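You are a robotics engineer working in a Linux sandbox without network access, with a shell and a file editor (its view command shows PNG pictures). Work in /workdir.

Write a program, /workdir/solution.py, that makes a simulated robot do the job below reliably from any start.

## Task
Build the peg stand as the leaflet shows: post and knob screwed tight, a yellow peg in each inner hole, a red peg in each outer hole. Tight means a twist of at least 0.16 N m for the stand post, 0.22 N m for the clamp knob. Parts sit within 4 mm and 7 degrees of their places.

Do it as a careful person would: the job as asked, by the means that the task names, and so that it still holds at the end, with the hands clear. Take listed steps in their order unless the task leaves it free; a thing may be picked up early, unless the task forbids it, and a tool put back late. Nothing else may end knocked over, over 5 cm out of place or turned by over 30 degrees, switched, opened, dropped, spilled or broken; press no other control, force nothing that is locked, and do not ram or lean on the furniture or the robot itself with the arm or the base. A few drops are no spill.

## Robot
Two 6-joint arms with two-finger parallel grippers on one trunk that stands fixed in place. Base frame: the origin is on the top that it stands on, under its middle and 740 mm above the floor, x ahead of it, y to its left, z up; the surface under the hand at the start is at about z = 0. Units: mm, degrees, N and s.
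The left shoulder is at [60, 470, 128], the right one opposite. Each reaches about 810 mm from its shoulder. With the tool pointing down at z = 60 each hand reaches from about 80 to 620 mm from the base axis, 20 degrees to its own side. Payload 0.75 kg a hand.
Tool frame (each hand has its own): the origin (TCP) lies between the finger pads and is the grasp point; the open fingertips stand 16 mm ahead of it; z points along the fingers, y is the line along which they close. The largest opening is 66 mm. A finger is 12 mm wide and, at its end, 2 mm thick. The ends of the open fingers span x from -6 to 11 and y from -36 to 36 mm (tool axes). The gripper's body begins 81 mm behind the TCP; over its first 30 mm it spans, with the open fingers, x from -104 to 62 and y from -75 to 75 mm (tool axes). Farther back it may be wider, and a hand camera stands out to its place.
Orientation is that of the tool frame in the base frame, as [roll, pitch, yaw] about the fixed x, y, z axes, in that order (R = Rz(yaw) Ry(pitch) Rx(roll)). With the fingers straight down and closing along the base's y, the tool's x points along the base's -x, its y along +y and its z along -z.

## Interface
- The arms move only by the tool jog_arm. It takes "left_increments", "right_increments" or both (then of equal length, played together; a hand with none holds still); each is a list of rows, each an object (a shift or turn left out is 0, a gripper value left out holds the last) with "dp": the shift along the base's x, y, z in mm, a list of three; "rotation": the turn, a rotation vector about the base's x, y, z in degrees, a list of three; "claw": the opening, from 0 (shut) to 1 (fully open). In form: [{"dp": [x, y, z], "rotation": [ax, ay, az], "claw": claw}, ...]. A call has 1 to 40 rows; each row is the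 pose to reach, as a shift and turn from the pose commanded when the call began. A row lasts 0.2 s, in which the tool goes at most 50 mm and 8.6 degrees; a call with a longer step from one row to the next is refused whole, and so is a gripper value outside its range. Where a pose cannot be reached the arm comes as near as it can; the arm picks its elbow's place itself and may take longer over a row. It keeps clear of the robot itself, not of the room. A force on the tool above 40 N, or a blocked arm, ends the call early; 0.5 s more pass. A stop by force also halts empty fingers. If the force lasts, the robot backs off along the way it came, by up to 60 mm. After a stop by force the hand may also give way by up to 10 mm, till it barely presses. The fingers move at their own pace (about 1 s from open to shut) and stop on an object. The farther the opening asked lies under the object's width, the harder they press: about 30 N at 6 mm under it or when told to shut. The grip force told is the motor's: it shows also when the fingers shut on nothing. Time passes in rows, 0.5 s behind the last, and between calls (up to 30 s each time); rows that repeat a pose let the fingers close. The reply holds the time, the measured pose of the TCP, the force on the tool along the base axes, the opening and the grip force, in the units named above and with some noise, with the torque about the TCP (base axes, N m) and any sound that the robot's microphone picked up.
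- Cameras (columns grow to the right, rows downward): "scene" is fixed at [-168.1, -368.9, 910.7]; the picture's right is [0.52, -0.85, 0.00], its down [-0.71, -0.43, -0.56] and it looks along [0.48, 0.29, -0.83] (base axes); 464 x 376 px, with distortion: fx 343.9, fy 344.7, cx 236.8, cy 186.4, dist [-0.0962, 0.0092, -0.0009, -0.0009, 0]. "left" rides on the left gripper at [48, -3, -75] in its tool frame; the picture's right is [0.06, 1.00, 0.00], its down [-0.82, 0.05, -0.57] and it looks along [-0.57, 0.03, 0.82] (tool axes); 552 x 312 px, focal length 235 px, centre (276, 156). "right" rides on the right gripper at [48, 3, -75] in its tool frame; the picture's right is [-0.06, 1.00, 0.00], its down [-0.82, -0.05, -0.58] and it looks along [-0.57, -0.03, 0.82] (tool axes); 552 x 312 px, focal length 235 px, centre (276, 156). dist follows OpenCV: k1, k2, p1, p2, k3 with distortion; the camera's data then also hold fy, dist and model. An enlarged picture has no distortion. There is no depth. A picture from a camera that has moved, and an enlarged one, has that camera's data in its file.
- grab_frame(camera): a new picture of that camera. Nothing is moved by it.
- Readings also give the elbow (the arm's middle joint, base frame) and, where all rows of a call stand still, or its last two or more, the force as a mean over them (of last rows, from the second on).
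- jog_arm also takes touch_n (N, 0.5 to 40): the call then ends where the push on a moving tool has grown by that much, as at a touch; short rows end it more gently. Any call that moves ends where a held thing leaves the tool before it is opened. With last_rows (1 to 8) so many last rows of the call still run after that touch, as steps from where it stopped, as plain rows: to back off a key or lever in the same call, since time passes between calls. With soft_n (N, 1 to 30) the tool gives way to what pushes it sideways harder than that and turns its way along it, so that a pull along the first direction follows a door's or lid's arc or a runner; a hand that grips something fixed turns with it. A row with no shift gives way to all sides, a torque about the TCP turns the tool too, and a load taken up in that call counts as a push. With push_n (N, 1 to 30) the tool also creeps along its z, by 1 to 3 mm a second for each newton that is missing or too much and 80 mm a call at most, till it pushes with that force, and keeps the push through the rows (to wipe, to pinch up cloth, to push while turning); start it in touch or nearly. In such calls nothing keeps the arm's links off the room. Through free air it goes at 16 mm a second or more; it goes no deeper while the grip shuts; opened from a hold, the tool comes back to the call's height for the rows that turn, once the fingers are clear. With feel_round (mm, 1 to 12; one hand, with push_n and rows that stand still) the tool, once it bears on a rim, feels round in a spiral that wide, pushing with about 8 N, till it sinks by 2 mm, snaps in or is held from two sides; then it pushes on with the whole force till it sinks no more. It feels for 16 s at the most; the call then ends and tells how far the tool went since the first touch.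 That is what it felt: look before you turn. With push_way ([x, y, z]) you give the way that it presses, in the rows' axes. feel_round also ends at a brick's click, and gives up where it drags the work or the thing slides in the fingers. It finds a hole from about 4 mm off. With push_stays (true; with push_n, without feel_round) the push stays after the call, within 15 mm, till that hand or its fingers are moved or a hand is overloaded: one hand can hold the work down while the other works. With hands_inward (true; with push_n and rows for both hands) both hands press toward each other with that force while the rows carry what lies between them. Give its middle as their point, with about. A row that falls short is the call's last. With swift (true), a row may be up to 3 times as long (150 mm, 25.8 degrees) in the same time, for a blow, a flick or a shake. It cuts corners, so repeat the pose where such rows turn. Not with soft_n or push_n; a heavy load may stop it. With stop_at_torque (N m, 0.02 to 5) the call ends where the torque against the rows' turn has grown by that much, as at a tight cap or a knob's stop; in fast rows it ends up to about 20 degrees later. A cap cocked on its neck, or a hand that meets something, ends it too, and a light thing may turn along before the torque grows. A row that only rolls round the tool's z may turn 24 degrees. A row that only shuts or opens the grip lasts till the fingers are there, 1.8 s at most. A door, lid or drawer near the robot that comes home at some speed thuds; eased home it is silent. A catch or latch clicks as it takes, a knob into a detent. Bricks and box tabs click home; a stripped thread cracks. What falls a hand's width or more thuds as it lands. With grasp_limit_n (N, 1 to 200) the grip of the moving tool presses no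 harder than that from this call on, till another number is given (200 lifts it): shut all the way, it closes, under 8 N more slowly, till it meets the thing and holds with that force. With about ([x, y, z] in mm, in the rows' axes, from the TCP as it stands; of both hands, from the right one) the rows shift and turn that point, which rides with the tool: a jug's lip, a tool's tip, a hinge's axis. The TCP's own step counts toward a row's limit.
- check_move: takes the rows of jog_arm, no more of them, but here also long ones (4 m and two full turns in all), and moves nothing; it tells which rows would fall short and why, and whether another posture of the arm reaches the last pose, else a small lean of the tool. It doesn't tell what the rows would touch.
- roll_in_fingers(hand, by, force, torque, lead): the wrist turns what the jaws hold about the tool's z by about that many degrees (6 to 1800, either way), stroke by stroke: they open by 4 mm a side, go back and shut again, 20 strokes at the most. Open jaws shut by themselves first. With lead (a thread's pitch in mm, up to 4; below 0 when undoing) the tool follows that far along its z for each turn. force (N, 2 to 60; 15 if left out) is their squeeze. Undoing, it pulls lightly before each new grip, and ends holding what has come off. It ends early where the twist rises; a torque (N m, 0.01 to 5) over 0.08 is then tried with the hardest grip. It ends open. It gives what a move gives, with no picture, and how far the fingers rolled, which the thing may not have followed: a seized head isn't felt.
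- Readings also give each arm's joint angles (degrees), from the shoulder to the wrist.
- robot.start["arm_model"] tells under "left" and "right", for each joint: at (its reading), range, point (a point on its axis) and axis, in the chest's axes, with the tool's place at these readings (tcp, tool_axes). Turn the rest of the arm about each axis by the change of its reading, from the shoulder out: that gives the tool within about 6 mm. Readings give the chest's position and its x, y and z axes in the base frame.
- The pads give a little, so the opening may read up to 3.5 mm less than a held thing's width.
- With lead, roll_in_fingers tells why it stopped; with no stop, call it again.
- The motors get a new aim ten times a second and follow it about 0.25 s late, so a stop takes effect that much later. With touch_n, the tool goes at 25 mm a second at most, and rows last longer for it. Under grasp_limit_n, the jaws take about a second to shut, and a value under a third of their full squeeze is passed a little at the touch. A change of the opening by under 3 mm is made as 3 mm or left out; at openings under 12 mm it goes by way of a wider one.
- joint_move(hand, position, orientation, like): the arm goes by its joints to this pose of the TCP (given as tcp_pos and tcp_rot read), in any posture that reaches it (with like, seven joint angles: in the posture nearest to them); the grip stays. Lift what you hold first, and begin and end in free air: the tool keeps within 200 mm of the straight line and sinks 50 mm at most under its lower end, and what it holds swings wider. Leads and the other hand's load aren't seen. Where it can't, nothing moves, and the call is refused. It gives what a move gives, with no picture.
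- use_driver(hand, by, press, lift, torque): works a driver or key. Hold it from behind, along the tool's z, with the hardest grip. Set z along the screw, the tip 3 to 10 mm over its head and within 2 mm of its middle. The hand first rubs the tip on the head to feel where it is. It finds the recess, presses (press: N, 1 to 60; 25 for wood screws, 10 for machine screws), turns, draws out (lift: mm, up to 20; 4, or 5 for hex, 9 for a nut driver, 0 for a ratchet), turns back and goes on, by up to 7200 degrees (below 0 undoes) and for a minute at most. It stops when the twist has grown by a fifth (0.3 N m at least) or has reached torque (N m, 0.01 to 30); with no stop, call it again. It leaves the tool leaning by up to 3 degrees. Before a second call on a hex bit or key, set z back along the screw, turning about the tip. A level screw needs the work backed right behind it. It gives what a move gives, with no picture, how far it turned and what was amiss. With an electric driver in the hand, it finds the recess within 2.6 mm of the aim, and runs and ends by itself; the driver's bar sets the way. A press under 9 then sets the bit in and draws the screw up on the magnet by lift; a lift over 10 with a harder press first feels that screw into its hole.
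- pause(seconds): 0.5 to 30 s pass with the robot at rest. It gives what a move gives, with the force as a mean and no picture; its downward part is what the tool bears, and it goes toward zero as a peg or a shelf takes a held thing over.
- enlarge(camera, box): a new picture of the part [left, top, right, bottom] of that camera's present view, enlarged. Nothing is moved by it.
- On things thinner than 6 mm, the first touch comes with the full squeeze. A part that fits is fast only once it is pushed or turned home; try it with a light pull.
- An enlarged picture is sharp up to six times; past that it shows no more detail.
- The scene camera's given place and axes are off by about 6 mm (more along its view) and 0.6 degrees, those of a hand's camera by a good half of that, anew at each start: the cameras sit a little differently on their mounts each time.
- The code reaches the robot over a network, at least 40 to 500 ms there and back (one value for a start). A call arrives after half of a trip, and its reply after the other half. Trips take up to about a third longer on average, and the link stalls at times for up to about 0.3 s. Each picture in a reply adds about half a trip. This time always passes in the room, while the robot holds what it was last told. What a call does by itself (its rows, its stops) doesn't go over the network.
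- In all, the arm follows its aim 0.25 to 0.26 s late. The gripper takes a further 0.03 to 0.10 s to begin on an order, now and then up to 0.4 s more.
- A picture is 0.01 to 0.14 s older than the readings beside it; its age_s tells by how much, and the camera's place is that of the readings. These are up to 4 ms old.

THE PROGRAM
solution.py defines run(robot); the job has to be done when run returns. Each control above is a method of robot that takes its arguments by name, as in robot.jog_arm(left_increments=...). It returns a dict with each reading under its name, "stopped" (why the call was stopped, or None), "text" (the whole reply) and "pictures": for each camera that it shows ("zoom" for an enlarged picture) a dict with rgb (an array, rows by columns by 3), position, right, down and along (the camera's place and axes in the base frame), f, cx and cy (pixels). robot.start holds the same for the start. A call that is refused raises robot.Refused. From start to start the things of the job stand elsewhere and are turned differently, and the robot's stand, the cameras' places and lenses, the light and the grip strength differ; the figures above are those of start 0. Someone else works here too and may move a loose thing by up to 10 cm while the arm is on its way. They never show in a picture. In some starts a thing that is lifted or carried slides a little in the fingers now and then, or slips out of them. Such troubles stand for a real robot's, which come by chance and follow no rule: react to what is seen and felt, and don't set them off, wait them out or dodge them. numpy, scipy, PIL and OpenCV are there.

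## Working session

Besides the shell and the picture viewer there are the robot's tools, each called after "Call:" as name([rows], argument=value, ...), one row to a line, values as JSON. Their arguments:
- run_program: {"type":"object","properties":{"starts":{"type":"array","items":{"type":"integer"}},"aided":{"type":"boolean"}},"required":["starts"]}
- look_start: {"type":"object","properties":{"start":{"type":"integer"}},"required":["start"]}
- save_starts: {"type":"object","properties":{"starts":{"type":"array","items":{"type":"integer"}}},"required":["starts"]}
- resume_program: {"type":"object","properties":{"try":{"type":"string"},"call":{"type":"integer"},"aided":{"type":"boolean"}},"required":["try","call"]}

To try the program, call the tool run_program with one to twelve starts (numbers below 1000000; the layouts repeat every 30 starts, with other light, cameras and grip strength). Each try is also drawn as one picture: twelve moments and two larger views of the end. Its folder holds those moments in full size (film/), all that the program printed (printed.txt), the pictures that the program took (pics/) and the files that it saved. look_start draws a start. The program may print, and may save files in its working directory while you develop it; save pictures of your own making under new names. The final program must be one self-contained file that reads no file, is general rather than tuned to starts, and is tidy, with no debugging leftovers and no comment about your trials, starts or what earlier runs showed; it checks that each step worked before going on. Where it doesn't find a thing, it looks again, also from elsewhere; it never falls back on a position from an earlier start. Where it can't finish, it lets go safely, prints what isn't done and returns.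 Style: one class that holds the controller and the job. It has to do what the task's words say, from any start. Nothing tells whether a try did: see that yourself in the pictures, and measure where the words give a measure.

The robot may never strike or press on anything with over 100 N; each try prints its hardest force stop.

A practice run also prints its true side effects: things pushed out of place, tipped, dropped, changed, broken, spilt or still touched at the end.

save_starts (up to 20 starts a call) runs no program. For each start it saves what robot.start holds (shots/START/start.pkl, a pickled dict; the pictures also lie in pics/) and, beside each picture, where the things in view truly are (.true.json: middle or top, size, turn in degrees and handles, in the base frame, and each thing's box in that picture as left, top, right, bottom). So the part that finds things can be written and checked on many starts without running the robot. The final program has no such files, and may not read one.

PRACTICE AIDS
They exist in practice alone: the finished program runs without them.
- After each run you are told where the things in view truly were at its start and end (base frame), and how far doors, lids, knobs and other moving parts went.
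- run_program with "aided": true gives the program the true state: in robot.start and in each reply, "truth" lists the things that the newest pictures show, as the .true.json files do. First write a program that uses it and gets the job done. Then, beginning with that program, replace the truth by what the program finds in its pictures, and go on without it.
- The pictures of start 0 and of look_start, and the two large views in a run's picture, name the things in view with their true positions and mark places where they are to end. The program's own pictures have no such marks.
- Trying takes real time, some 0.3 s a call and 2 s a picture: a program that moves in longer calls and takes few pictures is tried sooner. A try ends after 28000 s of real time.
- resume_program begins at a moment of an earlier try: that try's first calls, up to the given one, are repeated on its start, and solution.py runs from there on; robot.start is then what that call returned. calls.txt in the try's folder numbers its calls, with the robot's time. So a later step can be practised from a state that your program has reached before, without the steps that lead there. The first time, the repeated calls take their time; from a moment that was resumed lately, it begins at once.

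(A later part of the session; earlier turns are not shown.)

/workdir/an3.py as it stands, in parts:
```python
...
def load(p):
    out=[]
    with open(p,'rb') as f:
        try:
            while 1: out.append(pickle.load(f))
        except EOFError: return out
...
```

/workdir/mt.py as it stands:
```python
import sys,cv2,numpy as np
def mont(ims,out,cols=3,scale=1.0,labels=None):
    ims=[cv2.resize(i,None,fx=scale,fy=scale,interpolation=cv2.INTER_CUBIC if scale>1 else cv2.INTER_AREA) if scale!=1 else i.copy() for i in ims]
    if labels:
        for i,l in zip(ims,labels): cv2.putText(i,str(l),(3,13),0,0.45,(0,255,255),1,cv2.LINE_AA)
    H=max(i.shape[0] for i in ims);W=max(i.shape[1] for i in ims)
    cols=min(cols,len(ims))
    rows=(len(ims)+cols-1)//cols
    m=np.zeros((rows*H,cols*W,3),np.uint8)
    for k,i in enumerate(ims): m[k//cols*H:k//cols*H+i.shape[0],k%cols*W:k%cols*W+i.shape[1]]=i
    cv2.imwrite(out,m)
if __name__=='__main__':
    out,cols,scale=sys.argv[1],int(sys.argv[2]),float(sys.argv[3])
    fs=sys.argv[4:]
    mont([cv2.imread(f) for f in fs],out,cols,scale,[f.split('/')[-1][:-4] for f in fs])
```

```bash
cd /workdir && cat src/g_job.py
```

```text
# ---------------------------------------------------------------- the controller and the job

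class Trouble(Exception):
    """A step did not work."""


class PegStand:
    def __init__(self, robot):
        self.robot = robot
        self.world = Record(nodes={}, cov=np.zeros((0, 0)))
        self.parts, self.arms, self.lenses, self.views = {}, {}, {}, {}
        self.surroundings, self.mat = skin(TRUNK, 20), None
        self.random = np.random.default_rng(0)
        for hand in HANDS:
            self.arms[hand] = self.world.nodes[hand] = Record(
                hand=hand, at=reserve(self.world, ARM_ERRORS), errors=np.zeros(len(ARM_ERRORS)), model=None,
                q=np.zeros(6), lag=np.zeros(6), touching=False, held=None)
            put(self.world, hand + " fingers", hand, np.eye(4), spread((1.0, 0.2, 0.5), 0.05))
        self.read(robot.start)
        for hand, arm in self.arms.items():
            self.lenses[hand] = make_view(robot.start["pictures"][hand])
            arm.mount = inverse(arm.told) @ self.lenses[hand].told
            put(self.world, hand + " camera", hand, arm.mount, spread(3.0, 0.35))

    # ------------------------------------------------------------ readings and motion

    def read(self, reply):
        for hand, arm in self.arms.items():
            arm.told = pose(reply[hand + "_tcp_pos"],
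                            Rotation.from_euler("xyz", reply[hand + "_tcp_rot"], degrees=True).as_matrix())
            q = sharpen(hand, np.delete(reply[hand + "_joint angles"], 2) * DEG * MIRROR[hand], arm.told)
            moved, arm.q = q - arm.q, q
            arm.lag = arm.lag - moved
            if not arm.touching:
                arm.lag = np.where(np.abs(moved) > 0.3 * DEG, np.sign(moved) * FRICTION, arm.lag.clip(-FRICTION, FRICTION))
            arm.effects, arm.residue = joint_effects(hand, q), inverse(chain(hand, q)[0]) @ arm.told
            arm.opening = reply[hand + "_gripper_width"]
            arm.force, arm.torque = np.array(reply[hand + "_force"]), np.array(reply[hand + "_wrist_torque"])
            self.world.nodes[hand + " fingers"].model = gripper(round(arm.opening * 2) / 2)
            fade(self.world, arm, np.maximum(np.abs(moved) - 0.05 * DEG, 0) @ [1, 1, 1, 1, 1, 0.02])
        return reply

    def at(self, name, within=None):
        return where(self.world, name, within)

    def lead(self, hand, path, push=None, **options):
        """Leads the joints through postures, one in each row, with their friction and sag allowed for.

        With push, a force, the tool is expected to touch something and ends pressing on it with that force."""
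        arm = self.arms[hand]
        path, start, rows = [arm.q, *path], joint_command(hand, arm.q, arm.lag), []
        pressing = np.zeros(6) if push is None else strain(hand, path[-1], push)
        stored = arm.lag - arm.lag.clip(-FRICTION, FRICTION)
        for i in range(1, len(path)):
            ahead = path[min(i + 2, len(path) - 1)] - path[max(0, min(i - 1, len(path) - 5))]
            share = min(1.0, i / min(4, len(path) - 1))
            lag = FRICTION * np.clip(ahead / (0.06 * DEG), -1, 1) + stored + share * (pressing - stored)
            T = joint_command(hand, path[i], lag)
            rows.append({"dp": (T[:3, 3] - start[:3, 3]).tolist(),
                         "rotation": (turn_vector(T @ inverse(start)) / DEG).tolist()})
        arm.lag, arm.touching = lag + path[-1] - arm.q, push is not None
        reply = self.read(self.robot.jog_arm(**{hand + "_increments": rows}, **options))
        if reply["stopped"]:
            arm.lag, arm.touching = GIVE * gravity_moments(*chain(hand, arm.q)), True
        return reply

    def press(self, hand, force):
        """Presses on what the tool touches with this force."""
        return self.lead(hand, [self.arms[hand].q] * 5, push=np.asarray(force, float))

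    def roll(self, hand, angle, step=8 * DEG, **options):
        """Turns the last joint alone."""
        count = 1 + int(abs(angle) / step)
        return self.lead(hand, list(self.arms[hand].q + np.outer(np.arange(1, count + 1) / count, np.eye(6)[5] * angle)), **options)

    def follow(self, hand, poses, **options):
        """Leads the tool through true poses, one in each row."""
        path = [self.arms[hand].q]
        for T in poses:
            q, miss = edge_toward(self.arms[hand], T, path[-1])
            if miss > 6:
                raise Trouble(f"the {hand} hand cannot follow its path")
            path.append(q)
        return self.lead(hand, path[1:], **options)

    def glide(self, hand, goal, pace=20.0, **options):
        """Moves the tool along a straight line, by at most pace (mm) in a row."""
        start = self.at(hand)
        distance, angle = gap_between(start, goal)
        count = min(40, 1 + int(max(distance / pace, angle / (5 * DEG))))
        return self.follow(hand, [between(start, goal, (i + 1) / count) for i in range(count)], **options)

    def settle(self, hand, goal, within=1.0, tries=4):
        """Corrects the tool's pose until it is within a distance of the goal."""
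        for _ in range(tries):
            distance, angle = gap_between(self.at(hand), goal)
            if distance < within and angle < 0.5 * within * DEG:
                break
            self.glide(hand, goal)

    def set_jaws(self, hand, opening, force=200):
        rows = [{"claw": float(np.clip(opening / 66, 0, 1))}]
        return self.read(self.robot.jog_arm(**{hand + "_increments": rows}, grasp_limit_n=force))

    def swing(self, hand, goal):
        """Moves the joints straight to a posture."""
        start = self.arms[hand].q
        if min(start[4] * np.sign(goal[4]), abs(goal[4])) > 10 * DEG:
            tools = [chain(hand, q)[0] for q in np.linspace(start, goal, 11)]
            steps = np.array([gap_between(a, b) for a, b in zip(tools, tools[1:])]) / [36, 6 * DEG]
            count = 3 + int(10 * steps.max())
            shares = np.cumsum(np.minimum(np.minimum(np.arange(count) + 1, count - np.arange(count)), 3))
            path = start + np.outer(shares / shares[-1], goal - start)
            for rows in np.array_split(path, 1 + count // 26):
                if self.lead(hand, list(rows))["stopped"]:
                    break
            return
        count = 1 + int(np.abs(goal - start) @ LEVERS / 300)
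        for q in np.linspace(start, goal, count + 1)[1:]:
            T = joint_command(hand, q, FRICTION * np.sign(goal - start))
            reply = self.robot.joint_move(
                hand=hand, position=T[:3, 3].tolist(), like=np.insert(q * MIRROR[hand] / DEG, 2, 0).tolist(),
                orientation=Rotation.from_matrix(T[:3, :3]).as_euler("xyz", degrees=True).tolist())
            if self.read(reply)["stopped"]:
                break

    # ------------------------------------------------------------ keeping clear

    def set_mat(self, T):
        self.mat = T
        self.surroundings = np.vstack([skin(TRUNK, 20), carry(T, skin(FITTINGS, 6)), carry(T, skin([LEAFLET, CLOTH], 20))])

    def obstacles(self, hand, ignore=()):
        """Points on all that this hand and its load must not touch."""
        other = self.arms[other_hand(hand)]
        points = [self.surroundings, carry(forearm_pose(other.hand, other.q), FOREARM_SKIN),
                  carry(self.at(other.hand), gripper_skin(2 * round(other.opening / 2)))]
        points += [carry(self.at(name), part.model.skin) for name, part in self.parts.items()
                   if name not in ignore and name != self.arms[hand].held]
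        return cloud(np.vstack(points))

    def load(self, hand):
        """The held part's model and its pose in the tool's frame, or None."""
        held = self.arms[hand].held
        return held and (self.parts[held].model, self.at(held, hand))

    def room(self, hand, q, obstacles, opening=None, load=None):
        """The least clearance, up to what travel needs, of a hand, its forearm and its load in a posture."""
        arm = self.arms[hand]
        T = true_tool(arm, arm.errors, q)[0]
        model = gripper(2 * round((arm.opening if opening is None else opening) / 2))
        bodies = [(model.body, model.outline, T), (FOREARM_FACES, FOREARM_BLOCK, forearm_pose(hand, q))]
        if load:
            bodies.append((load[0].planes, load[0].corners, T @ load[1]))
        least = TRAVEL_ROOM
        if self.mat is not None:
            ends = np.abs(carry(inverse(self.mat), [chain(hand, q)[1][2], carry(T, HAND_MIDDLE), T[:3, 3]]))
            ends[0, 0] = 0
            least = min(least, (TABLE_SIZE - ends[:, :2] - [[ELBOW_RADIUS], [110], [40]]).min())
        for planes, corners, T in bodies:
            least = gap_to(planes, T, obstacles, min(least, carry(T, corners)[:, 2].min() - MAT_TOP))
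        return least

    def route(self, hand, goal, wanted):
        """Postures that lead to the goal posture with the wanted clearance, or None."""
        arm, obstacles, load = self.arms[hand], self.obstacles(hand), self.load(hand)
        ends = [(q, true_tool(arm, arm.errors, q)[0], self.room(hand, q, obstacles, load=load)) for q in (arm.q, goal)]

        def clear(a, b):
            count = 2 + int(np.abs(b - a) @ LEVERS / 22)
            for share in sorted(np.arange(1, count + 1) / count, key=lambda s: (s * 3.7 + 0.3) % 1):
                q = a + share * (b - a)
                needed = min([wanted] + [min(room - 1, 0.7 * room) + 0.06 * np.abs(q - end) @ LEVERS for end, _, room in ends])
                if self.room(hand, q, obstacles, load=load) < needed:
                    return False
            return True

        def stops(q, T):
            inward = unit((SHOULDER[hand] - T[:3, 3]) * [1, 1, 0])
            shifts = [up * Z + back * inward for up, back in ((70, 0), (0, 90), (70, 90), (160, 50), (40, 190), (260, 90))]
            raised = [np.clip(q - np.array([0, a, b, 0, 0, 0]) * DEG, *JOINT_RANGE.T) for a, b in ((8, 4), (20, 0), (25, 15))]
            return [found[0] for by in shifts if (found := reach(arm, shifted(T, by), q))] + raised

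        if clear(arm.q, goal):
            return [goal]
        trees = [[[arm.q]], [[goal]]]
        offers = [[q, side] for pair in itertools.zip_longest(*(stops(*end[:2]) for end in ends))
                  for side, q in enumerate(pair) if q is not None]
        for attempt in range(160):
            q, side = offers[attempt] if attempt < len(offers) else (np.clip(
                arm.q + self.random.random() * (goal - arm.q) + self.random.normal([0, -25, 0, 0, 0, 0], 28) * DEG,
                *JOINT_RANGE.T), attempt % 2)
            if self.room(hand, q, obstacles, load=load) < wanted:
                continue
            nearest = [sorted(tree, key=lambda branch: np.abs(branch[-1] - q) @ LEVERS) for tree in trees]
            own = next((branch for branch in nearest[side][:2] if clear(branch[-1], q)), None)
            if own:
                trees[side].append(own + [q])
                for branch in nearest[1 - side][:3]:
                    if clear(branch[-1], q):
                        first, last = (own, branch) if side == 0 else (branch, own)
                        return first[1:] + [q] + last[::-1]
        return None

    def travel(self, hand, goal):
        """Takes the arm through free air to a posture."""
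        stops = self.route(hand, goal, TRAVEL_ROOM) or self.route(hand, goal, TRAVEL_ROOM / 2)
        if not stops:
            raise Trouble(f"no free way for the {hand} hand")
        for stop in stops:
            self.swing(hand, stop)
            if gap_between(self.arms[hand].told, chain(hand, stop)[0])[0] > 15:
                raise Trouble(f"the {hand} arm was held up on its way")

    # ------------------------------------------------------------ looking

    def picture(self, hand, points=None, margin=12.0):
        """An enlarged picture that shows these points, or the part of the view that the fingers leave free."""
        lens, arm = self.lenses[hand], self.arms[hand]
        if points is None:
            low, high = np.array([0.2, 0]) * lens.size, np.array([0.8, 0.6]) * lens.size
        else:
            seen = carry(inverse(self.at(hand + " camera")), points)
            pixels, border = project(lens, seen), margin * lens.f / np.maximum(seen[:, 2:], 40)
            low, high = (pixels - border).min(0).clip(0, lens.size), (pixels + border).max(0).clip(0, lens.size)
        size = (lens.size * np.clip(((high - low) / lens.size).max(), 1 / 5, 1)).round()
        corner = ((low + high - size) / 2).clip(0, lens.size - size).round()
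        box = [int(v) for v in (*corner, *(corner + size))]
        view = self.views[hand] = make_view(self.robot.enlarge(camera=hand, box=box)["pictures"]["zoom"])
        view.camera = hand + " camera"
        arm.residue = inverse(chain(hand, arm.q)[0]) @ view.told @ inverse(arm.mount)
        return view

    def screens(self, hand):
        """What can hide an edge from this hand's camera."""
        own, far = (self.world.nodes[h + " fingers"].model for h in (hand, other_hand(hand)))
        return ([(name, part.model.planes, part.model.middle, part.model.radius) for name, part in self.parts.items()]
                + [(hand + " fingers", own.fingers, -30 * Z, 100), (other_hand(hand) + " fingers", far.body, HAND_MIDDLE, HAND_RADIUS)])

    def match(self, hand, view, names=None):
        """Updates the estimate from a picture. Gives the sighting of each part that should show in it."""
        names = [*self.parts, hand + " fingers"] if names is None else names
        sights = [Record(view=view, name=name, quality=0.0, edges=None) for name in names]
        delta, cov, surprise = fit(self.world, sights, self.screens(hand))
        if surprise < 150:
            absorb(self.world, delta, cov)
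        view.sights, view.surprise = {s.name: s for s in sights if s.edges is not None}, surprise
        return view.sights

    def look(self, hand, *names, margin=12.0):
        points = np.vstack([carry(self.at(n), self.parts[n].model.corners) for n in names]) if names else None
        return self.match(hand, self.picture(hand, points, margin))

    def vantage(self, hand, point, distance, azimuth, tilt):
        """The tool's pose from which its camera has the point well clear of the fingers."""
        R = pointing(azimuth, tilt)
        return pose(point - R @ (self.arms[hand].mount[:3, 3] + distance * unit([-0.3, 0, 1])), R)
```

```bash
cd /workdir && cat devjob.py lib.py lay2.py geom.py; cat solution.py
```

```text
"""development wrapper: logging, truth seeding, checkpoints"""
from geom import *
np.set_printoptions(linewidth=200,suppress=True,precision=1)
KIND={'weighted foot':'foot','arm hub':'hub','clamp knob':'knob','red hanging peg':'red','yellow hanging peg':'yellow','peg arm':'arm','stand post':'post'}
LOG=open('log.txt','a')
class Tap:
    def __init__(s,robot,n=0): s.r=robot; s.n=n; s.start=robot.start; s.Refused=robot.Refused; s.t=0; s.truth=robot.start.get('truth'); s.last=None
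    def __getattr__(s,name):
        if name.startswith('__'): raise AttributeError(name)
        def f(**k):
            s.n+=1
            try: r=getattr(s.r,name)(**k)
            except s.Refused as e: note('REFUSED',name,e); raise
            s.t=r.get('time_s',s.t); s.truth=r.get('truth',s.truth); s.last=r
            if name!='enlarge':
                with open('calls.pkl','ab') as fh: pickle.dump((s.n,name,k,{a:b for a,b in r.items() if a not in('text','pictures','truth')}),fh)
            extra=[l for l in r['text'].split('\n') if not l.startswith(('stops so far','left_','right_','time_s','chest','left joints','right joints')) and name!='enlarge']
            if extra or r.get('stopped'): note('  <%s>'%name,r.get('stopped'),' | '.join(extra)[:400])
            return r
        return f
CUR=[None]
def note(*a):
    t=CUR[0]; print('[%d %.0fs]'%(t.n,t.t) if t else '',*[round(x,2) if isinstance(x,float) else x for x in a],file=LOG,flush=True)
def pr(T): return '%s %s'%(T[:3,3],Rotation.from_matrix(T[:3,:3]).as_euler('xyz',degrees=True))
class Dev(PegStand):
    def __init__(s,robot,state=None):
        tap=CUR[0]=Tap(robot)
        if state:
            s.__dict__.update(pickle.load(open(state,'rb'))); [a.__dict__.setdefault("touching",False) for a in s.arms.values()]; tap.n=s.n; s.robot=tap; s.read(robot.start)
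            for n,p in s.parts.items(): p.model=SHAPES[p.kind]
            if getattr(s,'mat',None) is None: s.set_mat(pose([246.5,-270.5,0],turn(-4*DEG*Z))@pose([90,264,0]))
        else: super().__init__(tap)
    def save(s,tag):
        s.n=s.robot.n; d={k:v for k,v in s.__dict__.items() if k not in('robot','views')}; d['views']={}
        pickle.dump(d,open(f'ck_{tag}.pkl','wb')); note('checkpoint',tag,'call',s.n)
    def match(s,hand,view,names=None):
        r=super().match(hand,view,names); im=draw(view,None)
        for x in r.values(): draw(view,x.edges,im)
        os.makedirs('o',exist_ok=True); cv2.imwrite('o/%04d.jpg'%s.robot.n,im,[1,90])
        note('  see',hand,'f%d'%view.f,'chi %.0f'%view.surprise,' '.join('%s:%.2f'%(n.replace(' ',''),x.quality) for n,x in r.items() if x.edges.share>0.2))
        return r
    def seed(s,pick={}):
        count={}
        for t in s.robot.start['truth']:
            k,Ws=guesses(t)
            if k is None: continue
            count[k]=count.get(k,0)+1; n=k+(str(count[k]) if k in('arm','red','yellow') else '')
            p=s.parts[n]=put(s.world,n,None,Ws[pick.get(n,0)],np.zeros(6),SHAPES[k]); p.kind=k
            flat=t['tilt']==0
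            loosen(s.world,n,spread((.5,.5,.15),(.15,.15,1 if k in('arm','hub') else 0)) if flat else spread(3,3))
    def true(s,kind):
        return [(t['centre'],t['yaw'],t['tilt']) for t in s.robot.truth or [] if KIND.get(t['name'])==kind]
    def est(s,n):
        T=s.at(n); return '%s mid %s z %s yaw %.1f'%(n,carry(T,s.parts[n].model.middle),T[:3,2]/DEG,bearing(T[:3,0])/DEG)
    def go(s,h,T,within=1.0):
        s.travel(h,reach(s.arms[h],T)[0]); s.settle(h,T,within)
    def err(s,h,T):
        A=s.at(h); return '%s %s'%(A[:3,3]-T[:3,3],turn_vector(A@inverse(T))/DEG)
    def xpick(s,h,n,G,op,back=45,lift=40,force=200):
        """G: grasp in the part's frame"""
        T=s.at(n)@G; s.set_jaws(h,op); s.travel(h,reach(s.arms[h],T@pose(-back*Z))[0]); s.look(h,n)
        T=s.at(n)@G; s.glide(h,T@pose(-12*Z)); s.settle(h,T@pose(-12*Z)); s.look(h,n)
        T=s.at(n)@G; s.glide(h,T,pace=4); s.settle(h,T); note('at grasp',s.err(h,T))
        r=s.set_jaws(h,0,force); note('shut',s.arms[h].opening,r[h+'_gripper_force'],s.err(h,T))
        hand_over(s.world,n,h); s.arms[h].held=n; loosen(s.world,n,spread(1.5,2))
        r=s.glide(h,shifted(s.at(h),lift*Z),pace=8); note('lifted',s.arms[h].opening,s.arms[h].force,r['stopped'])
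        s.look(h,n); note('in hand',pr(inverse(G)@s.at(h,n)),s.est(n),s.true(s.parts[n].kind)[:1])
    def xrelease(s,h,op,parent=None,up=40):
        n=s.arms[h].held; hand_over(s.world,n,parent); s.arms[h].held=None; s.set_jaws(h,op); loosen(s.world,n,spread(1.5,1))
        if up: s.glide(h,s.at(h)@pose(-up*Z),pace=10)
    def side(s,h,p,dist=170,az=0,tilt=75):
        T=s.vantage(h,p,dist,bearing(p-SHOULDER[h])+az*DEG,tilt*DEG); s.travel(h,reach(s.arms[h],T)[0])
    def spot(s,h,p,r=25):
        return s.match(h,s.picture(h,np.array([p]),r))
    def F(s,h): return 'F %s M %s'%(s.arms[h].force,(s.arms[h].torque*100))
    def xstroke(s,h,F,z,a0,a1,tilt=0,step=7.5,sink=0,**k):
        n=max(1,int(abs(a1-a0)/step+.99))
        return s.follow(h,[pose(carry(F,(z-sink*min(1,(i+1)/3))*Z),shortest_turn(Z,F[:3,2])@pointing((a0+(a1-a0)*(i+1)/n)*DEG,tilt*DEG)) for i in range(n)],**k)
    def azi(s,h): return bearing(np.cross(s.at(h)[:3,1],Z))/DEG
    def tipgrasp(s,tip,az,tilt,roll=0):
        R=pointing(az*DEG,tilt*DEG,roll*DEG); return pose(np.array(tip,float)-R@[2,0,16],R)
    def best(s,h,Ts,op=None):
        out=[]
        for i,T in enumerate(Ts):
            q=reach(s.arms[h],T,margin=4*DEG)
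            if q and reach(s.arms[h],shifted(T,45*Z),margin=2*DEG): out.append((abs(q[0][3])+.3*abs(q[0][5]),i,q[0]/DEG))
        note('best',*sorted(out,key=lambda o:o[0])[:3]); return min(out,key=lambda o:o[0])[1]
    def aim(s,h,n,goal):
        return goal@inverse(s.at(n,h))
    def lead(s,h,path,push=None,**k):
        a=s.arms[h]; before=(a.q.copy(),a.lag.copy(),a.touching,getattr(a,'friction',FRICTION).copy()); r=super().lead(h,path,push,**k)
        with open('leads.pkl','ab') as fh: pickle.dump((s.robot.n,h,before,np.array(path),push,a.q.copy(),bool(r['stopped']),a.held),fh)
        return r
import glob,pickle,json,sys,os,time
for _f in sorted(glob.glob('/workdir/src/[a-z]_*.py')): exec(compile(open(_f).read(),_f,'exec'))
from mt import mont
def draw(view,edges,im=None,col=None,k=1):
    if im is None: im=cv2.resize(np.clip(view.rgb,0,255).astype(np.uint8)[...,::-1],None,fx=k,fy=k,interpolation=cv2.INTER_CUBIC).copy()
    if edges is None: return im
    tr=getattr(edges,'trust',np.ones(len(edges.pixels)))
    for p,t in zip(edges.pixels,tr):
        c=col or ((255,0,255) if t>0.5 else (0,0,255))
        cv2.circle(im,tuple((((p+0.5)*k-0.5)*8).round().astype(int)),6,c,-1,cv2.LINE_AA,3)
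    return im
from lib import *
np.set_printoptions(linewidth=190,suppress=True,precision=0)
def things(s):
    th={}
    for c in ['scene','left','right']:
        for t in json.load(open(f'shots/{s}/pics/000_{c}.true.json'))['things']: th[(t['name'],tuple(t['centre']))]=t
    return list(th.values())
if __name__=='__main__':
  for s in range(30):
    th=things(s); pg=[t for t in th if 'hanging' in t['name']]
    P=np.array([t['centre'] for t in pg]); yaw=pg[0]['yaw']; M=pose([*P.mean(0)[:2],0],turn(Z*(yaw+90)*DEG))
    f=lambda n:[carry(inverse(M),t['centre'])[:2] for t in th if n in t['name']]
    B=[(t['centre'],t.get('size')) for t in th if 'board' in t['name']]
    print(s,len(pg),P.mean(0)[:2],yaw,'foot',*f('foot'),'knob',*f('knob'),'hub',*f('hub'),'post',*f('post'),'arms',*f('peg arm'),B or '',{t['name'] for t in th}-{'weighted foot','arm hub','peg arm','yellow hanging peg','red hanging peg','stand post','clamp knob'} or '')
def matframe(s):
    pg=[t for t in things(s) if 'hanging' in t['name']]
    return pose([*np.mean([t['centre'] for t in pg],0)[:2],0],turn(Z*(pg[0]['yaw']+90)*DEG))@pose([90,264,0])
from lib import *
GREEN,WHITE,RED,YELLOW=(-1,1,0),(0.2,0.3,0.5),(1,-1,0),(0.5,0.5,-1)
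G0=dict(
 foot=dict(R=85,Ri=81,h=22,fl=12,c0=24,c1=12,ch=28,sr=4,H=40),
 post=dict(r=11,l1=193,rc=16,l2=198,l3=200,pr=4,H=246),
 hub=dict(r=11,H=34,w=8,L=29,h=23,pw=5.5,p0=12.5,p1=26,b=4.5),
 knob=dict(R=24,f=4,r=16,H=20,b=4),
 arm=dict(L=133,n=37,w=13.5,t=12,nw=8,t0=2,t1=14,tw=5,H=28.5,h0=64,h1=116,hr=9),
 peg=dict(r0=5,z0=5,r=7,zs=46,rs=8.5,z1=54,z2=65,R=12.5,z3=73,rt=10,H=76))
def build(n,g):
    g=Record(**g)
    if n=='foot':
        s=shape(GREEN,[(g.R,0),(g.R,g.fl),(g.c0,g.fl),(g.c1,g.ch),(g.sr,g.ch),(g.sr,g.H)],circles=[(g.R,g.h),(g.Ri,g.h)])
        return s
    if n=='post': return shape(WHITE,[(g.r,0),(g.r,g.l1),(g.rc,g.l2),(g.rc,g.l3),(g.pr,g.l3),(g.pr,g.H)])
    if n=='hub':
        R=spin(Z,math.pi/2)
        pk=[carry(np.linalg.matrix_power(R,k),block(g.p0,g.p1,-g.pw,g.pw,5,g.h)) for k in range(4)]
        return shape(GREEN,[(g.r,g.h-0.3),(g.r,g.H)],[block(-g.L,g.L,-g.w,g.w,0,g.h),block(-g.w,g.w,-g.L,g.L,0,g.h)],pk,circles=[(g.b,g.H)])
    if n=='knob': return shape(GREEN,[(g.R,0),(g.R,g.f),(g.r,g.f),(g.r,g.H)],circles=[(g.b,g.H),(g.b,0)])
    if n=='arm': return shape(WHITE,blocks=[block(g.n,g.L,-g.w,g.w,-g.t,0),block(0,g.n,-g.nw,g.nw,-g.t,0),block(g.t0,g.t1,-g.tw,g.tw,-g.H,-g.t)],circles=[(g.hr,z,x,0) for z in (0,-g.t) for x in (g.h0,g.h1)])
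    if n in('red','yellow','peg'): return shape(RED if n=='red' else YELLOW,[(g.r0,0),(g.r,g.z0),(g.r,g.zs),(g.rs,g.zs),(g.rs,g.z1),(g.R,g.z2),(g.R,g.z3),(g.rt,g.H)])
def fit1(view,model,T,sig=spread(10,4),screens=(),slide=True):
    """single view fit; T = part in camera frame"""
    T0=T.copy(); d=np.zeros(6); P=np.diag(sig**2)
    for it,(reach,blurs) in enumerate([(10,(5,3.5,2.5)),(6,(2.5,1.8,1.3)),(4,(1.2,1,1)),(3,(0.9,0.9))]):
        T=T0@nudge(d); e=visible_edges(view,model,T,screens)
        if e is None: return T,0,None
        sl=np.zeros(2)
        if it==0 and slide:
            sl=best_slide(view,[e],np.eye(2)*(sig[:3].max()*e.scale.mean())**2)
            c=carry(T,model.middle); T0=shifted(T0,np.r_[sl*c[2]/view.f,0]); T=T0@nudge(d); e=visible_edges(view,model,T,screens)
            if e is None: return T,0,None
        trace_edges(view,e,reach)
        for b in blurs:
            T=T0@nudge(d); H,g,q=edge_equations(view,e,T,b); A=adjoint(T); H=A.T@H@A; g=A.T@g
            d=np.linalg.solve(np.linalg.inv(P)+H,g+H@d)
    T=T0@nudge(d); e.pixels=project(view,carry(T,e.points))
    return T,q,e

def guesses(t):
    c=np.array(t['centre']); y=t['yaw']*DEG; tl=t['tilt']*DEG; n=t['name']
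    Rz=turn(Z*y)
    if n=='peg arm':
        if t['tilt']>150: Rs=[turn(X*math.pi)]
        elif t['tilt']>60: Rs=[turn(Y*p*DEG)@turn(X*s*math.pi/2) for s in(1,-1) for p in (0,4,-4)]
        else: Rs=[turn(Y*s*tl) for s in(1,-1)]+[turn(X*s*tl) for s in(1,-1)]
        return 'arm',[pose(c,Rz@R)@pose([-66.5,0,15]) for R in Rs]
    if 'post' in n:
        if t['tilt']<10: return 'post',[pose(c-123*Z)]
        return 'post',[pose(c,shortest_turn(Z,[s*math.cos(y),s*math.sin(y),math.cos(tl)]))@pose([0,0,-123]) for s in (1,-1)]
    k={'weighted foot':('foot',20),'arm hub':('hub',17),'clamp knob':('knob',10),'red hanging peg':('red',38),'yellow hanging peg':('yellow',38)}.get(n)
    if k is None: return None,[]
    return k[0],[pose(c,Rz)@pose([0,0,-k[1]])]
def rackblock(W): return (stack_faces([block(-25,25,-15,15,-1,42),block(-15,15,-25,25,-1,42)]),W)
import sys; sys.path.insert(0,'/workdir')
from devjob import *
def run(robot):
    j=Dev(robot,'/workdir/runs/021_start12/ck_knob.pkl'); h='right'; o='left'; n='knob'
    top=carry(j.at('post'),245*Z); G=j.at(h,n)
    def goal(z): return pose(carry(j.at('post'),z*Z),shortest_turn(Z,j.at('post')[:3,2])@turn(Z*bearing(top-SHOULDER[h]))@turn(-Z*bearing(np.cross(G[:3,1],Z))))
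    def both(tag): loosen(j.world,n,spread(.1,.5)); j.spot(o,top+5*Z,35); j.look(h,n); note(tag,pr(j.at(n,'post')),j.true(n),j.true('hub'),j.F(h),j.arms[h].q/DEG)
    note(pr(G),pr(j.aim(h,n,goal(252))),postures(h,j.aim(h,n,goal(252))),j.arms[h].errors[:6]/DEG,j.arms[h].errors[10:13])
    j.travel(h,reach(j.arms[h],j.aim(h,n,goal(252)),margin=-5*DEG)[0]); both('over')
    j.settle(h,j.aim(h,n,goal(250)),.6,2); both('near'); j.save('above')
    j.glide(h,j.aim(h,n,goal(242)),pace=1); both('down')
    j.glide(h,j.aim(h,n,goal(240)),pace=1,push=-4*Z); both('down'); j.save('down')
    j.roll(h,150*DEG,push=-4*Z); both('turned')
    j.press(h,0*Z); j.xrelease(h,46,'post',up=0); both('released'); j.save('rel')
```

View /workdir/start0/pics/000_scene.png

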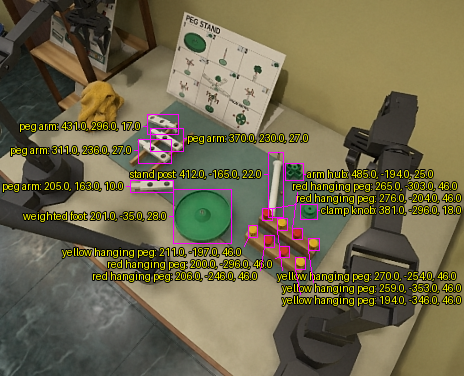

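```bash
cd /workdir && cat mt.py ortho.py; python lay2.py | cut -c1-260; ls shots/0 shots/0/pics; cat shots/0/pics/000_scene.json; ls runs; ls runs/009_start12 runs/009_start12/pics | head -60
```

```text
import sys,cv2,numpy as np
def mont(ims,out,cols=3,scale=1.0,labels=None):
    ims=[cv2.resize(i,None,fx=scale,fy=scale,interpolation=cv2.INTER_CUBIC if scale>1 else cv2.INTER_AREA) if scale!=1 else i.copy() for i in ims]
    if labels:
        for i,l in zip(ims,labels): cv2.putText(i,str(l),(3,13),0,0.45,(0,255,255),1,cv2.LINE_AA)
    H=max(i.shape[0] for i in ims);W=max(i.shape[1] for i in ims)
    cols=min(cols,len(ims))
    rows=(len(ims)+cols-1)//cols
    m=np.zeros((rows*H,cols*W,3),np.uint8)
    for k,i in enumerate(ims): m[k//cols*H:k//cols*H+i.shape[0],k%cols*W:k%cols*W+i.shape[1]]=i
    cv2.imwrite(out,m)
if __name__=='__main__':
    out,cols,scale=sys.argv[1],int(sys.argv[2]),float(sys.argv[3])
    fs=sys.argv[4:]
    mont([cv2.imread(f) for f in fs],out,cols,scale,[f.split('/')[-1][:-4] for f in fs])
from lib import *
sh=pickle.load(open(sys.argv[1]+'/shots.pkl','rb'))
M=pose([*eval(sys.argv[2])[:2],0],turn(Z*(eval(sys.argv[2])[2]+90)*DEG))
def ortho(z,ids):
    xs=np.arange(260,-260,-1.);ys=np.arange(460,-460,-1.)
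    P=np.stack([*np.meshgrid(xs,ys,indexing='ij'),np.full((len(xs),len(ys)),z)],-1); out=np.zeros(P.shape[:2]+(3,)); best=np.zeros(P.shape[:2])
    for i in ids:
        rgb,f,c,C=sh[i]; S=carry(inverse(C)@M,P); px=(S[...,:2]/S[...,2:]*f+c).astype(np.float32)
        ok=(px>0).all(-1)&(px<[551,311]).all(-1)&~((px[...,1]>170)&(np.abs(px[...,0]-276)>100))
        d=carry(M,P)-C[:3,3]; w=ok*(-unit(d)[...,2])
        im=cv2.remap(rgb,px,None,cv2.INTER_LINEAR); m=w>best; out[m]=im[m]; best[m]=w[m]
    out=(out*1.5).clip(0,255).astype(np.uint8)[...,::-1].copy()
    for x in range(-250,251,50): cv2.line(out,(0,260-x),(919,260-x),(255,255,0),1); cv2.putText(out,str(x),(0,258-x),0,.35,(255,255,255))
    for y in range(-450,451,50): cv2.line(out,(460-y,0),(460-y,519),(255,255,0),1); cv2.putText(out,str(y),(462-y,518),0,.35,(255,255,255))
    return out
mont([ortho(8,range(len(sh))),ortho(float(sys.argv[3]),range(len(sh)))],'v/a.png',2)
0 8 [ 235. -275.] -96.0 foot [-59. 235.] knob [147.  -6.] hub [240. 107.] post [164. 128.] arms [-76. 432.] [ 22. 516.] [ 81. 516.] [135. 588.]  
1 8 [ 228. -263.] -100.0 foot [-71. 237.] knob [147.  -4.] hub [181. 286.] post [245. 168.] arms [-45. 516.] [ 15. 517.] [ 75. 517.] [177. 609.]  
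2 8 [ 306. -271.] -89.0 foot [-66. 239.] knob [148.  -6.] hub [119. 373.] post [251. 201.] arms [-42. 576.] [ 18. 517.] [ 78. 517.] [164. 511.]  
3 8 [ 178. -241.] -104.0 foot [-39. 234.] knob [94. -7.] hub [173. 192.] post [242. 173.] arms [-58. 531.] [ 13. 517.] [ 73. 517.] [154. 619.]  
4 8 [ 220. -280.] -99.0 foot [-15. 291.] knob [147.  -6.] hub [132. 225.] post [89. 82.] arms [-89. 473.] [-63. 587.] [ 82. 516.] [186. 577.]  
5 8 [ 207. -227.] -94.0 foot [ 52. 254.] knob [147.  -5.] hub [238. 348.] post [217. 156.] arms [ -4. 406.] [-54. 493.] [ 55. 610.] [177. 559.]  
6 8 [ 311. -162.] -85.0 foot [-45. 263.] knob [101.   9.] hub [239. 263.] post [215. 179.] arms [-69. 442.] [ 16. 517.] [ 77. 517.] [178. 501.]  
7 8 [ 282. -216.] -90.0 foot [-12. 277.] knob [102. -13.] hub [250.  55.] post [164. 116.] arms [-44. 550.] [ 18. 517.] [ 78. 517.] [164. 550.]  
8 8 [ 260. -226.] -90.0 foot [-86. 236.] knob [147.  -5.] hub [177. 270.] post [214. 138.] arms [-23. 566.] [ 77. 617.] [ 77. 517.] [204. 539.]  
9 8 [ 258. -260.] -97.0 foot [ 22. 208.] knob [147.  -4.] hub [251. 148.] post [155. 136.] arms [-72. 591.] [ 29. 456.] [226. 534.] [153. 592.]  
10 8 [ 245. -244.] -94.0 foot [-46. 278.] knob [166.   0.] hub [211. 249.] post [218. 158.] arms [-69. 579.] [ 33. 501.] [ 81. 515.] [174. 483.]  
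11 8 [ 246. -272.] -94.0 foot [-92. 293.] knob [147.  -5.] hub [213. 285.] post [211. 168.] arms [-77. 496.] [ 19. 516.] [ 61. 444.] [214. 534.]  
12 8 [ 247. -270.] -94.0 foot [ 50. 245.] knob [ 95. -15.] hub [114. 388.] post [88. 59.] arms [-80. 424.] [-85. 589.] [ 53. 534.] [173. 591.]  
13 8 [ 266. -270.] -88.0 foot [ 27. 231.] knob [147.  -5.] hub [189. 248.] post [200. 162.] arms [-108.  527.] [ 25. 390.] [216. 549.] [105. 556.]  
14 8 [ 268. -256.] -97.0 foot [ 10. 202.] knob [147.  -6.] hub [177. 288.] post [213. 182.] arms [-43. 516.] [ 18. 517.] [  4. 330.] [176. 583.]  
15 8 [ 288. -245.] -92.0 foot [ 14. 227.] knob [133.   5.] hub [186. 270.] post [80. 70.] arms [-99. 525.] [219. 542.] [106. 555.] [  1. 418.]  
16 8 [ 284. -207.] -92.0 foot [-56. 242.] knob [147.  -4.] hub [195. 241.] post [231. 148.] arms [-74. 417.] [-125.  522.] [ 64. 563.] [137. 584.]  
17 8 [ 265. -193.] -91.0 foot [-35. 243.] knob [147.  -3.] hub [269. 119.] post [145. 129.] arms [-52. 426.] [204. 552.] [ 29. 589.] [134. 517.]  
18 8 [ 227. -274.] -100.0 foot [-41. 274.] knob [148.  -4.] hub [147. 287.] post [76. 68.] arms [-91. 502.] [-80. 611.] [219. 555.] [121. 555.]  
19 8 [ 216. -231.] -98.0 foot [-38. 265.] knob [168.  -3.] hub [179. 224.] post [156. 113.] arms [-93. 563.] [-29. 415.] [ 74. 517.] [194. 555.]  
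20 8 [ 240. -236.] -92.0 foot [ 28. 235.] knob [108.  -4.] hub [218. 428.] post [236. 179.] arms [-61. 435.] [ 15. 516.] [ 75. 517.] [142. 541.]  
21 8 [ 318. -240.] -85.0 foot [-40. 296.] knob [83.  4.] hub [240. 127.] post [127.  86.] arms [-53. 550.] [ 22. 517.] [ 82. 515.] [209. 561.]  
22 8 [ 319. -261.] -86.0 foot [-86. 240.] knob [147.  -6.] hub [ 82. 302.] post [242. 188.] arms [ 32. 390.] [-32. 578.] [ 81. 516.] [141. 515.]  
23 8 [ 306. -231.] -87.0 foot [-72. 305.] knob [147.  -6.] hub [131. 227.] post [111.  71.] arms [-84. 577.] [ 65. 368.] [ 78. 517.] [-64. 462.]  
24 8 [ 252. -245.] -96.0 foot [-55. 269.] knob [148.  -3.] hub [242. 215.] post [77. 67.] arms [-47. 516.] [  9. 566.] [218. 554.] [ 93. 574.]  
25 8 [ 219. -202.] -99.0 foot [ 56. 220.] knob [148.  -6.] hub [237. 168.] post [123.  71.] arms [-20. 489.] [ 20. 517.] [ 91. 576.] [181. 550.]  
26 8 [ 261. -268.] -92.0 foot [-75. 331.] knob [108.   6.] hub [162. 301.] post [173. 147.] arms [-61. 507.] [ 55. 349.] [ 33. 574.] [209. 468.]  
27 8 [ 244. -281.] -97.0 foot [-18. 310.] knob [97.  5.] hub [198. 283.] post [203. 148.] arms [-57. 561.] [ 20. 517.] [ 79. 516.] [165. 602.]  
28 8 [ 268. -262.] -89.0 foot [-34. 328.] knob [91.  1.] hub [162. 308.] post [252. 158.] arms [ 30. 550.] [185. 507.] [142. 515.]  {'yellow t-shirt'}
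29 8 [ 344. -286.] -82.0 foot [-83. 244.] knob [148.  -6.] hub [123. 142.] post [88. 63.] arms [ 88. 584.] [  6. 408.] [221. 573.]  {'yellow t-shirt'}
shots/0:
pics
start.pkl

shots/0/pics:
000_left.json
000_left.png
000_left.true.json
000_right.json
000_right.png
000_right.true.json
000_scene.json
000_scene.png
000_scene.true.json
{"position": [-168.1, -368.9, 910.7], "right": [0.519, -0.8548, 0.0], "down": [-0.7095, -0.4308, -0.5577], "along": [0.4767, 0.2894, -0.8301], "f": 343.9, "cx": 236.8, "cy": 186.4, "fy": 344.7, "dist": [-0.0962, 0.0092, -0.0009, -0.0009, 0], "model": "radial", "age_s": 0.08}003_start0
004_start0
005_start0
005_start10
005_start2
006_start13
006_start4
007_start0
007_start2
008_start12
009_start12
010_start12
011_start12
012_start12
013_start12
014_start12
015_start12
016_start12
017_start12
018_start12
019_start12
020_start12
021_start12
022_start12
runs/009_start12:
calls.txt
ck_survey.pkl
film
film.png
log.txt
o
pics
printed.txt
shots.pkl
solution.py

runs/009_start12/pics:
000_left.json
000_left.png
000_right.json
000_right.png
000_scene.json
000_scene.png
001_zoom.json
001_zoom.png
002_zoom.json
002_zoom.png
004_zoom.json
004_zoom.png
007_zoom.json
007_zoom.png
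009_zoom.json
009_zoom.png
012_zoom.json
012_zoom.png
016_zoom.json
016_zoom.png
021_zoom.json
021_zoom.png
025_zoom.json
025_zoom.png
028_zoom.json
028_zoom.png
030_zoom.json
030_zoom.png
033_zoom.json
033_zoom.png
035_zoom.json
035_zoom.png
038_zoom.json
038_zoom.png
```

```bash
cd /workdir && cat runs/009_start12/solution.py; python mt.py v/a.png 3 1 $(ls runs/009_start12/pics/0*_zoom.png | head -12); python -c "
import pickle
s=pickle.load(open('shots/0/start.pkl','rb')); print(s.keys()); print({k:v for k,v in s['pictures']['scene'].items() if k!='rgb'})"
```

```text
import sys; sys.path.insert(0,'/workdir')
from devjob import *
def run(robot):
    j=Dev(robot); j.seed(); shots=[]
    for h in HANDS: j.match(h,j.picture(h,carry(j.at(h),block(-10,10,-45,45,-25,16))),[h+' fingers'])
    for h in ('right','left'):
        sg=1 if h=='left' else -1
        for p,d,da,t,roll in (((260,0),400,0,5,0),((300,sg*250),380,0,-10,0),((440,sg*30),400,0,15,0),((470,sg*260),380,0,5,0),((260,sg*120),330,50*sg,15,0),((300,sg*120),330,-60*sg,15,0)):
            p=np.array([*p,20.]); az=bearing(p-SHOULDER[h])+da*DEG
            T=j.vantage(h,p,d,az,t*DEG); q=reach(j.arms[h],T)
            if not q: note('no reach',h,p); continue
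            t0=time.time(); c0=time.process_time(); j.travel(h,q[0]); note('travel',j.err(h,T),time.time()-t0,time.process_time()-c0)
            j.look(h); shots.append((j.views[h],j.at(h+' camera')))
        note('errors',j.arms[h].errors/ARM_ERRORS, np.sqrt(np.diag(doubt(j.world,h,None)))/spread(1,1))
        T=pose([280,sg*440,300],pointing(0)); j.travel(h,reach(j.arms[h],T)[0])
    j.save('survey'); pickle.dump([(v.rgb.astype(np.uint8),v.f,v.centre,C) for v,C in shots],open('shots.pkl','wb'))
    h='right'; T=pose([200,-80,290],pointing(bearing([140,390])))
    j.travel(h,reach(j.arms[h],T)[0]); note('travel',j.err(h,T))
    for i in range(10):
        G=T@nudge(j.random.normal(0,spread(3,1))) if i else T
        e=[]
        for k in range(3): j.glide(h,G); e.append(j.err(h,G))
        G=shifted(G,-12*Z); j.glide(h,G,pace=3); note(i,' | '.join(e),'   down',j.err(h,G))
dict_keys(['stopped', 'text', 'time_s', 'left_tcp_pos', 'left_tcp_rot', 'left_force', 'left_wrist_torque', 'left_gripper_width', 'left_gripper_force', 'left_joint angles', 'left_elbow', 'right_tcp_pos', 'right_tcp_rot', 'right_force', 'right_wrist_torque', 'right_gripper_width', 'right_gripper_force', 'right_joint angles', 'right_elbow', 'chest position', 'chest axes', 'pictures', 'arm_model'])
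{'position': array([-168.1, -368.9,  910.7]), 'right': array([ 0.519 , -0.8548,  0.    ]), 'down': array([-0.7095, -0.4308, -0.5577]), 'along': array([ 0.4767,  0.2894, -0.8301]), 'f': 343.9, 'cx': 236.8, 'cy': 186.4, 'fy': 344.7, 'dist': array([-0.0962,  0.0092, -0.0009, -0.0009,  0.    ]), 'model': 'radial', 'age_s': 0.08}
```

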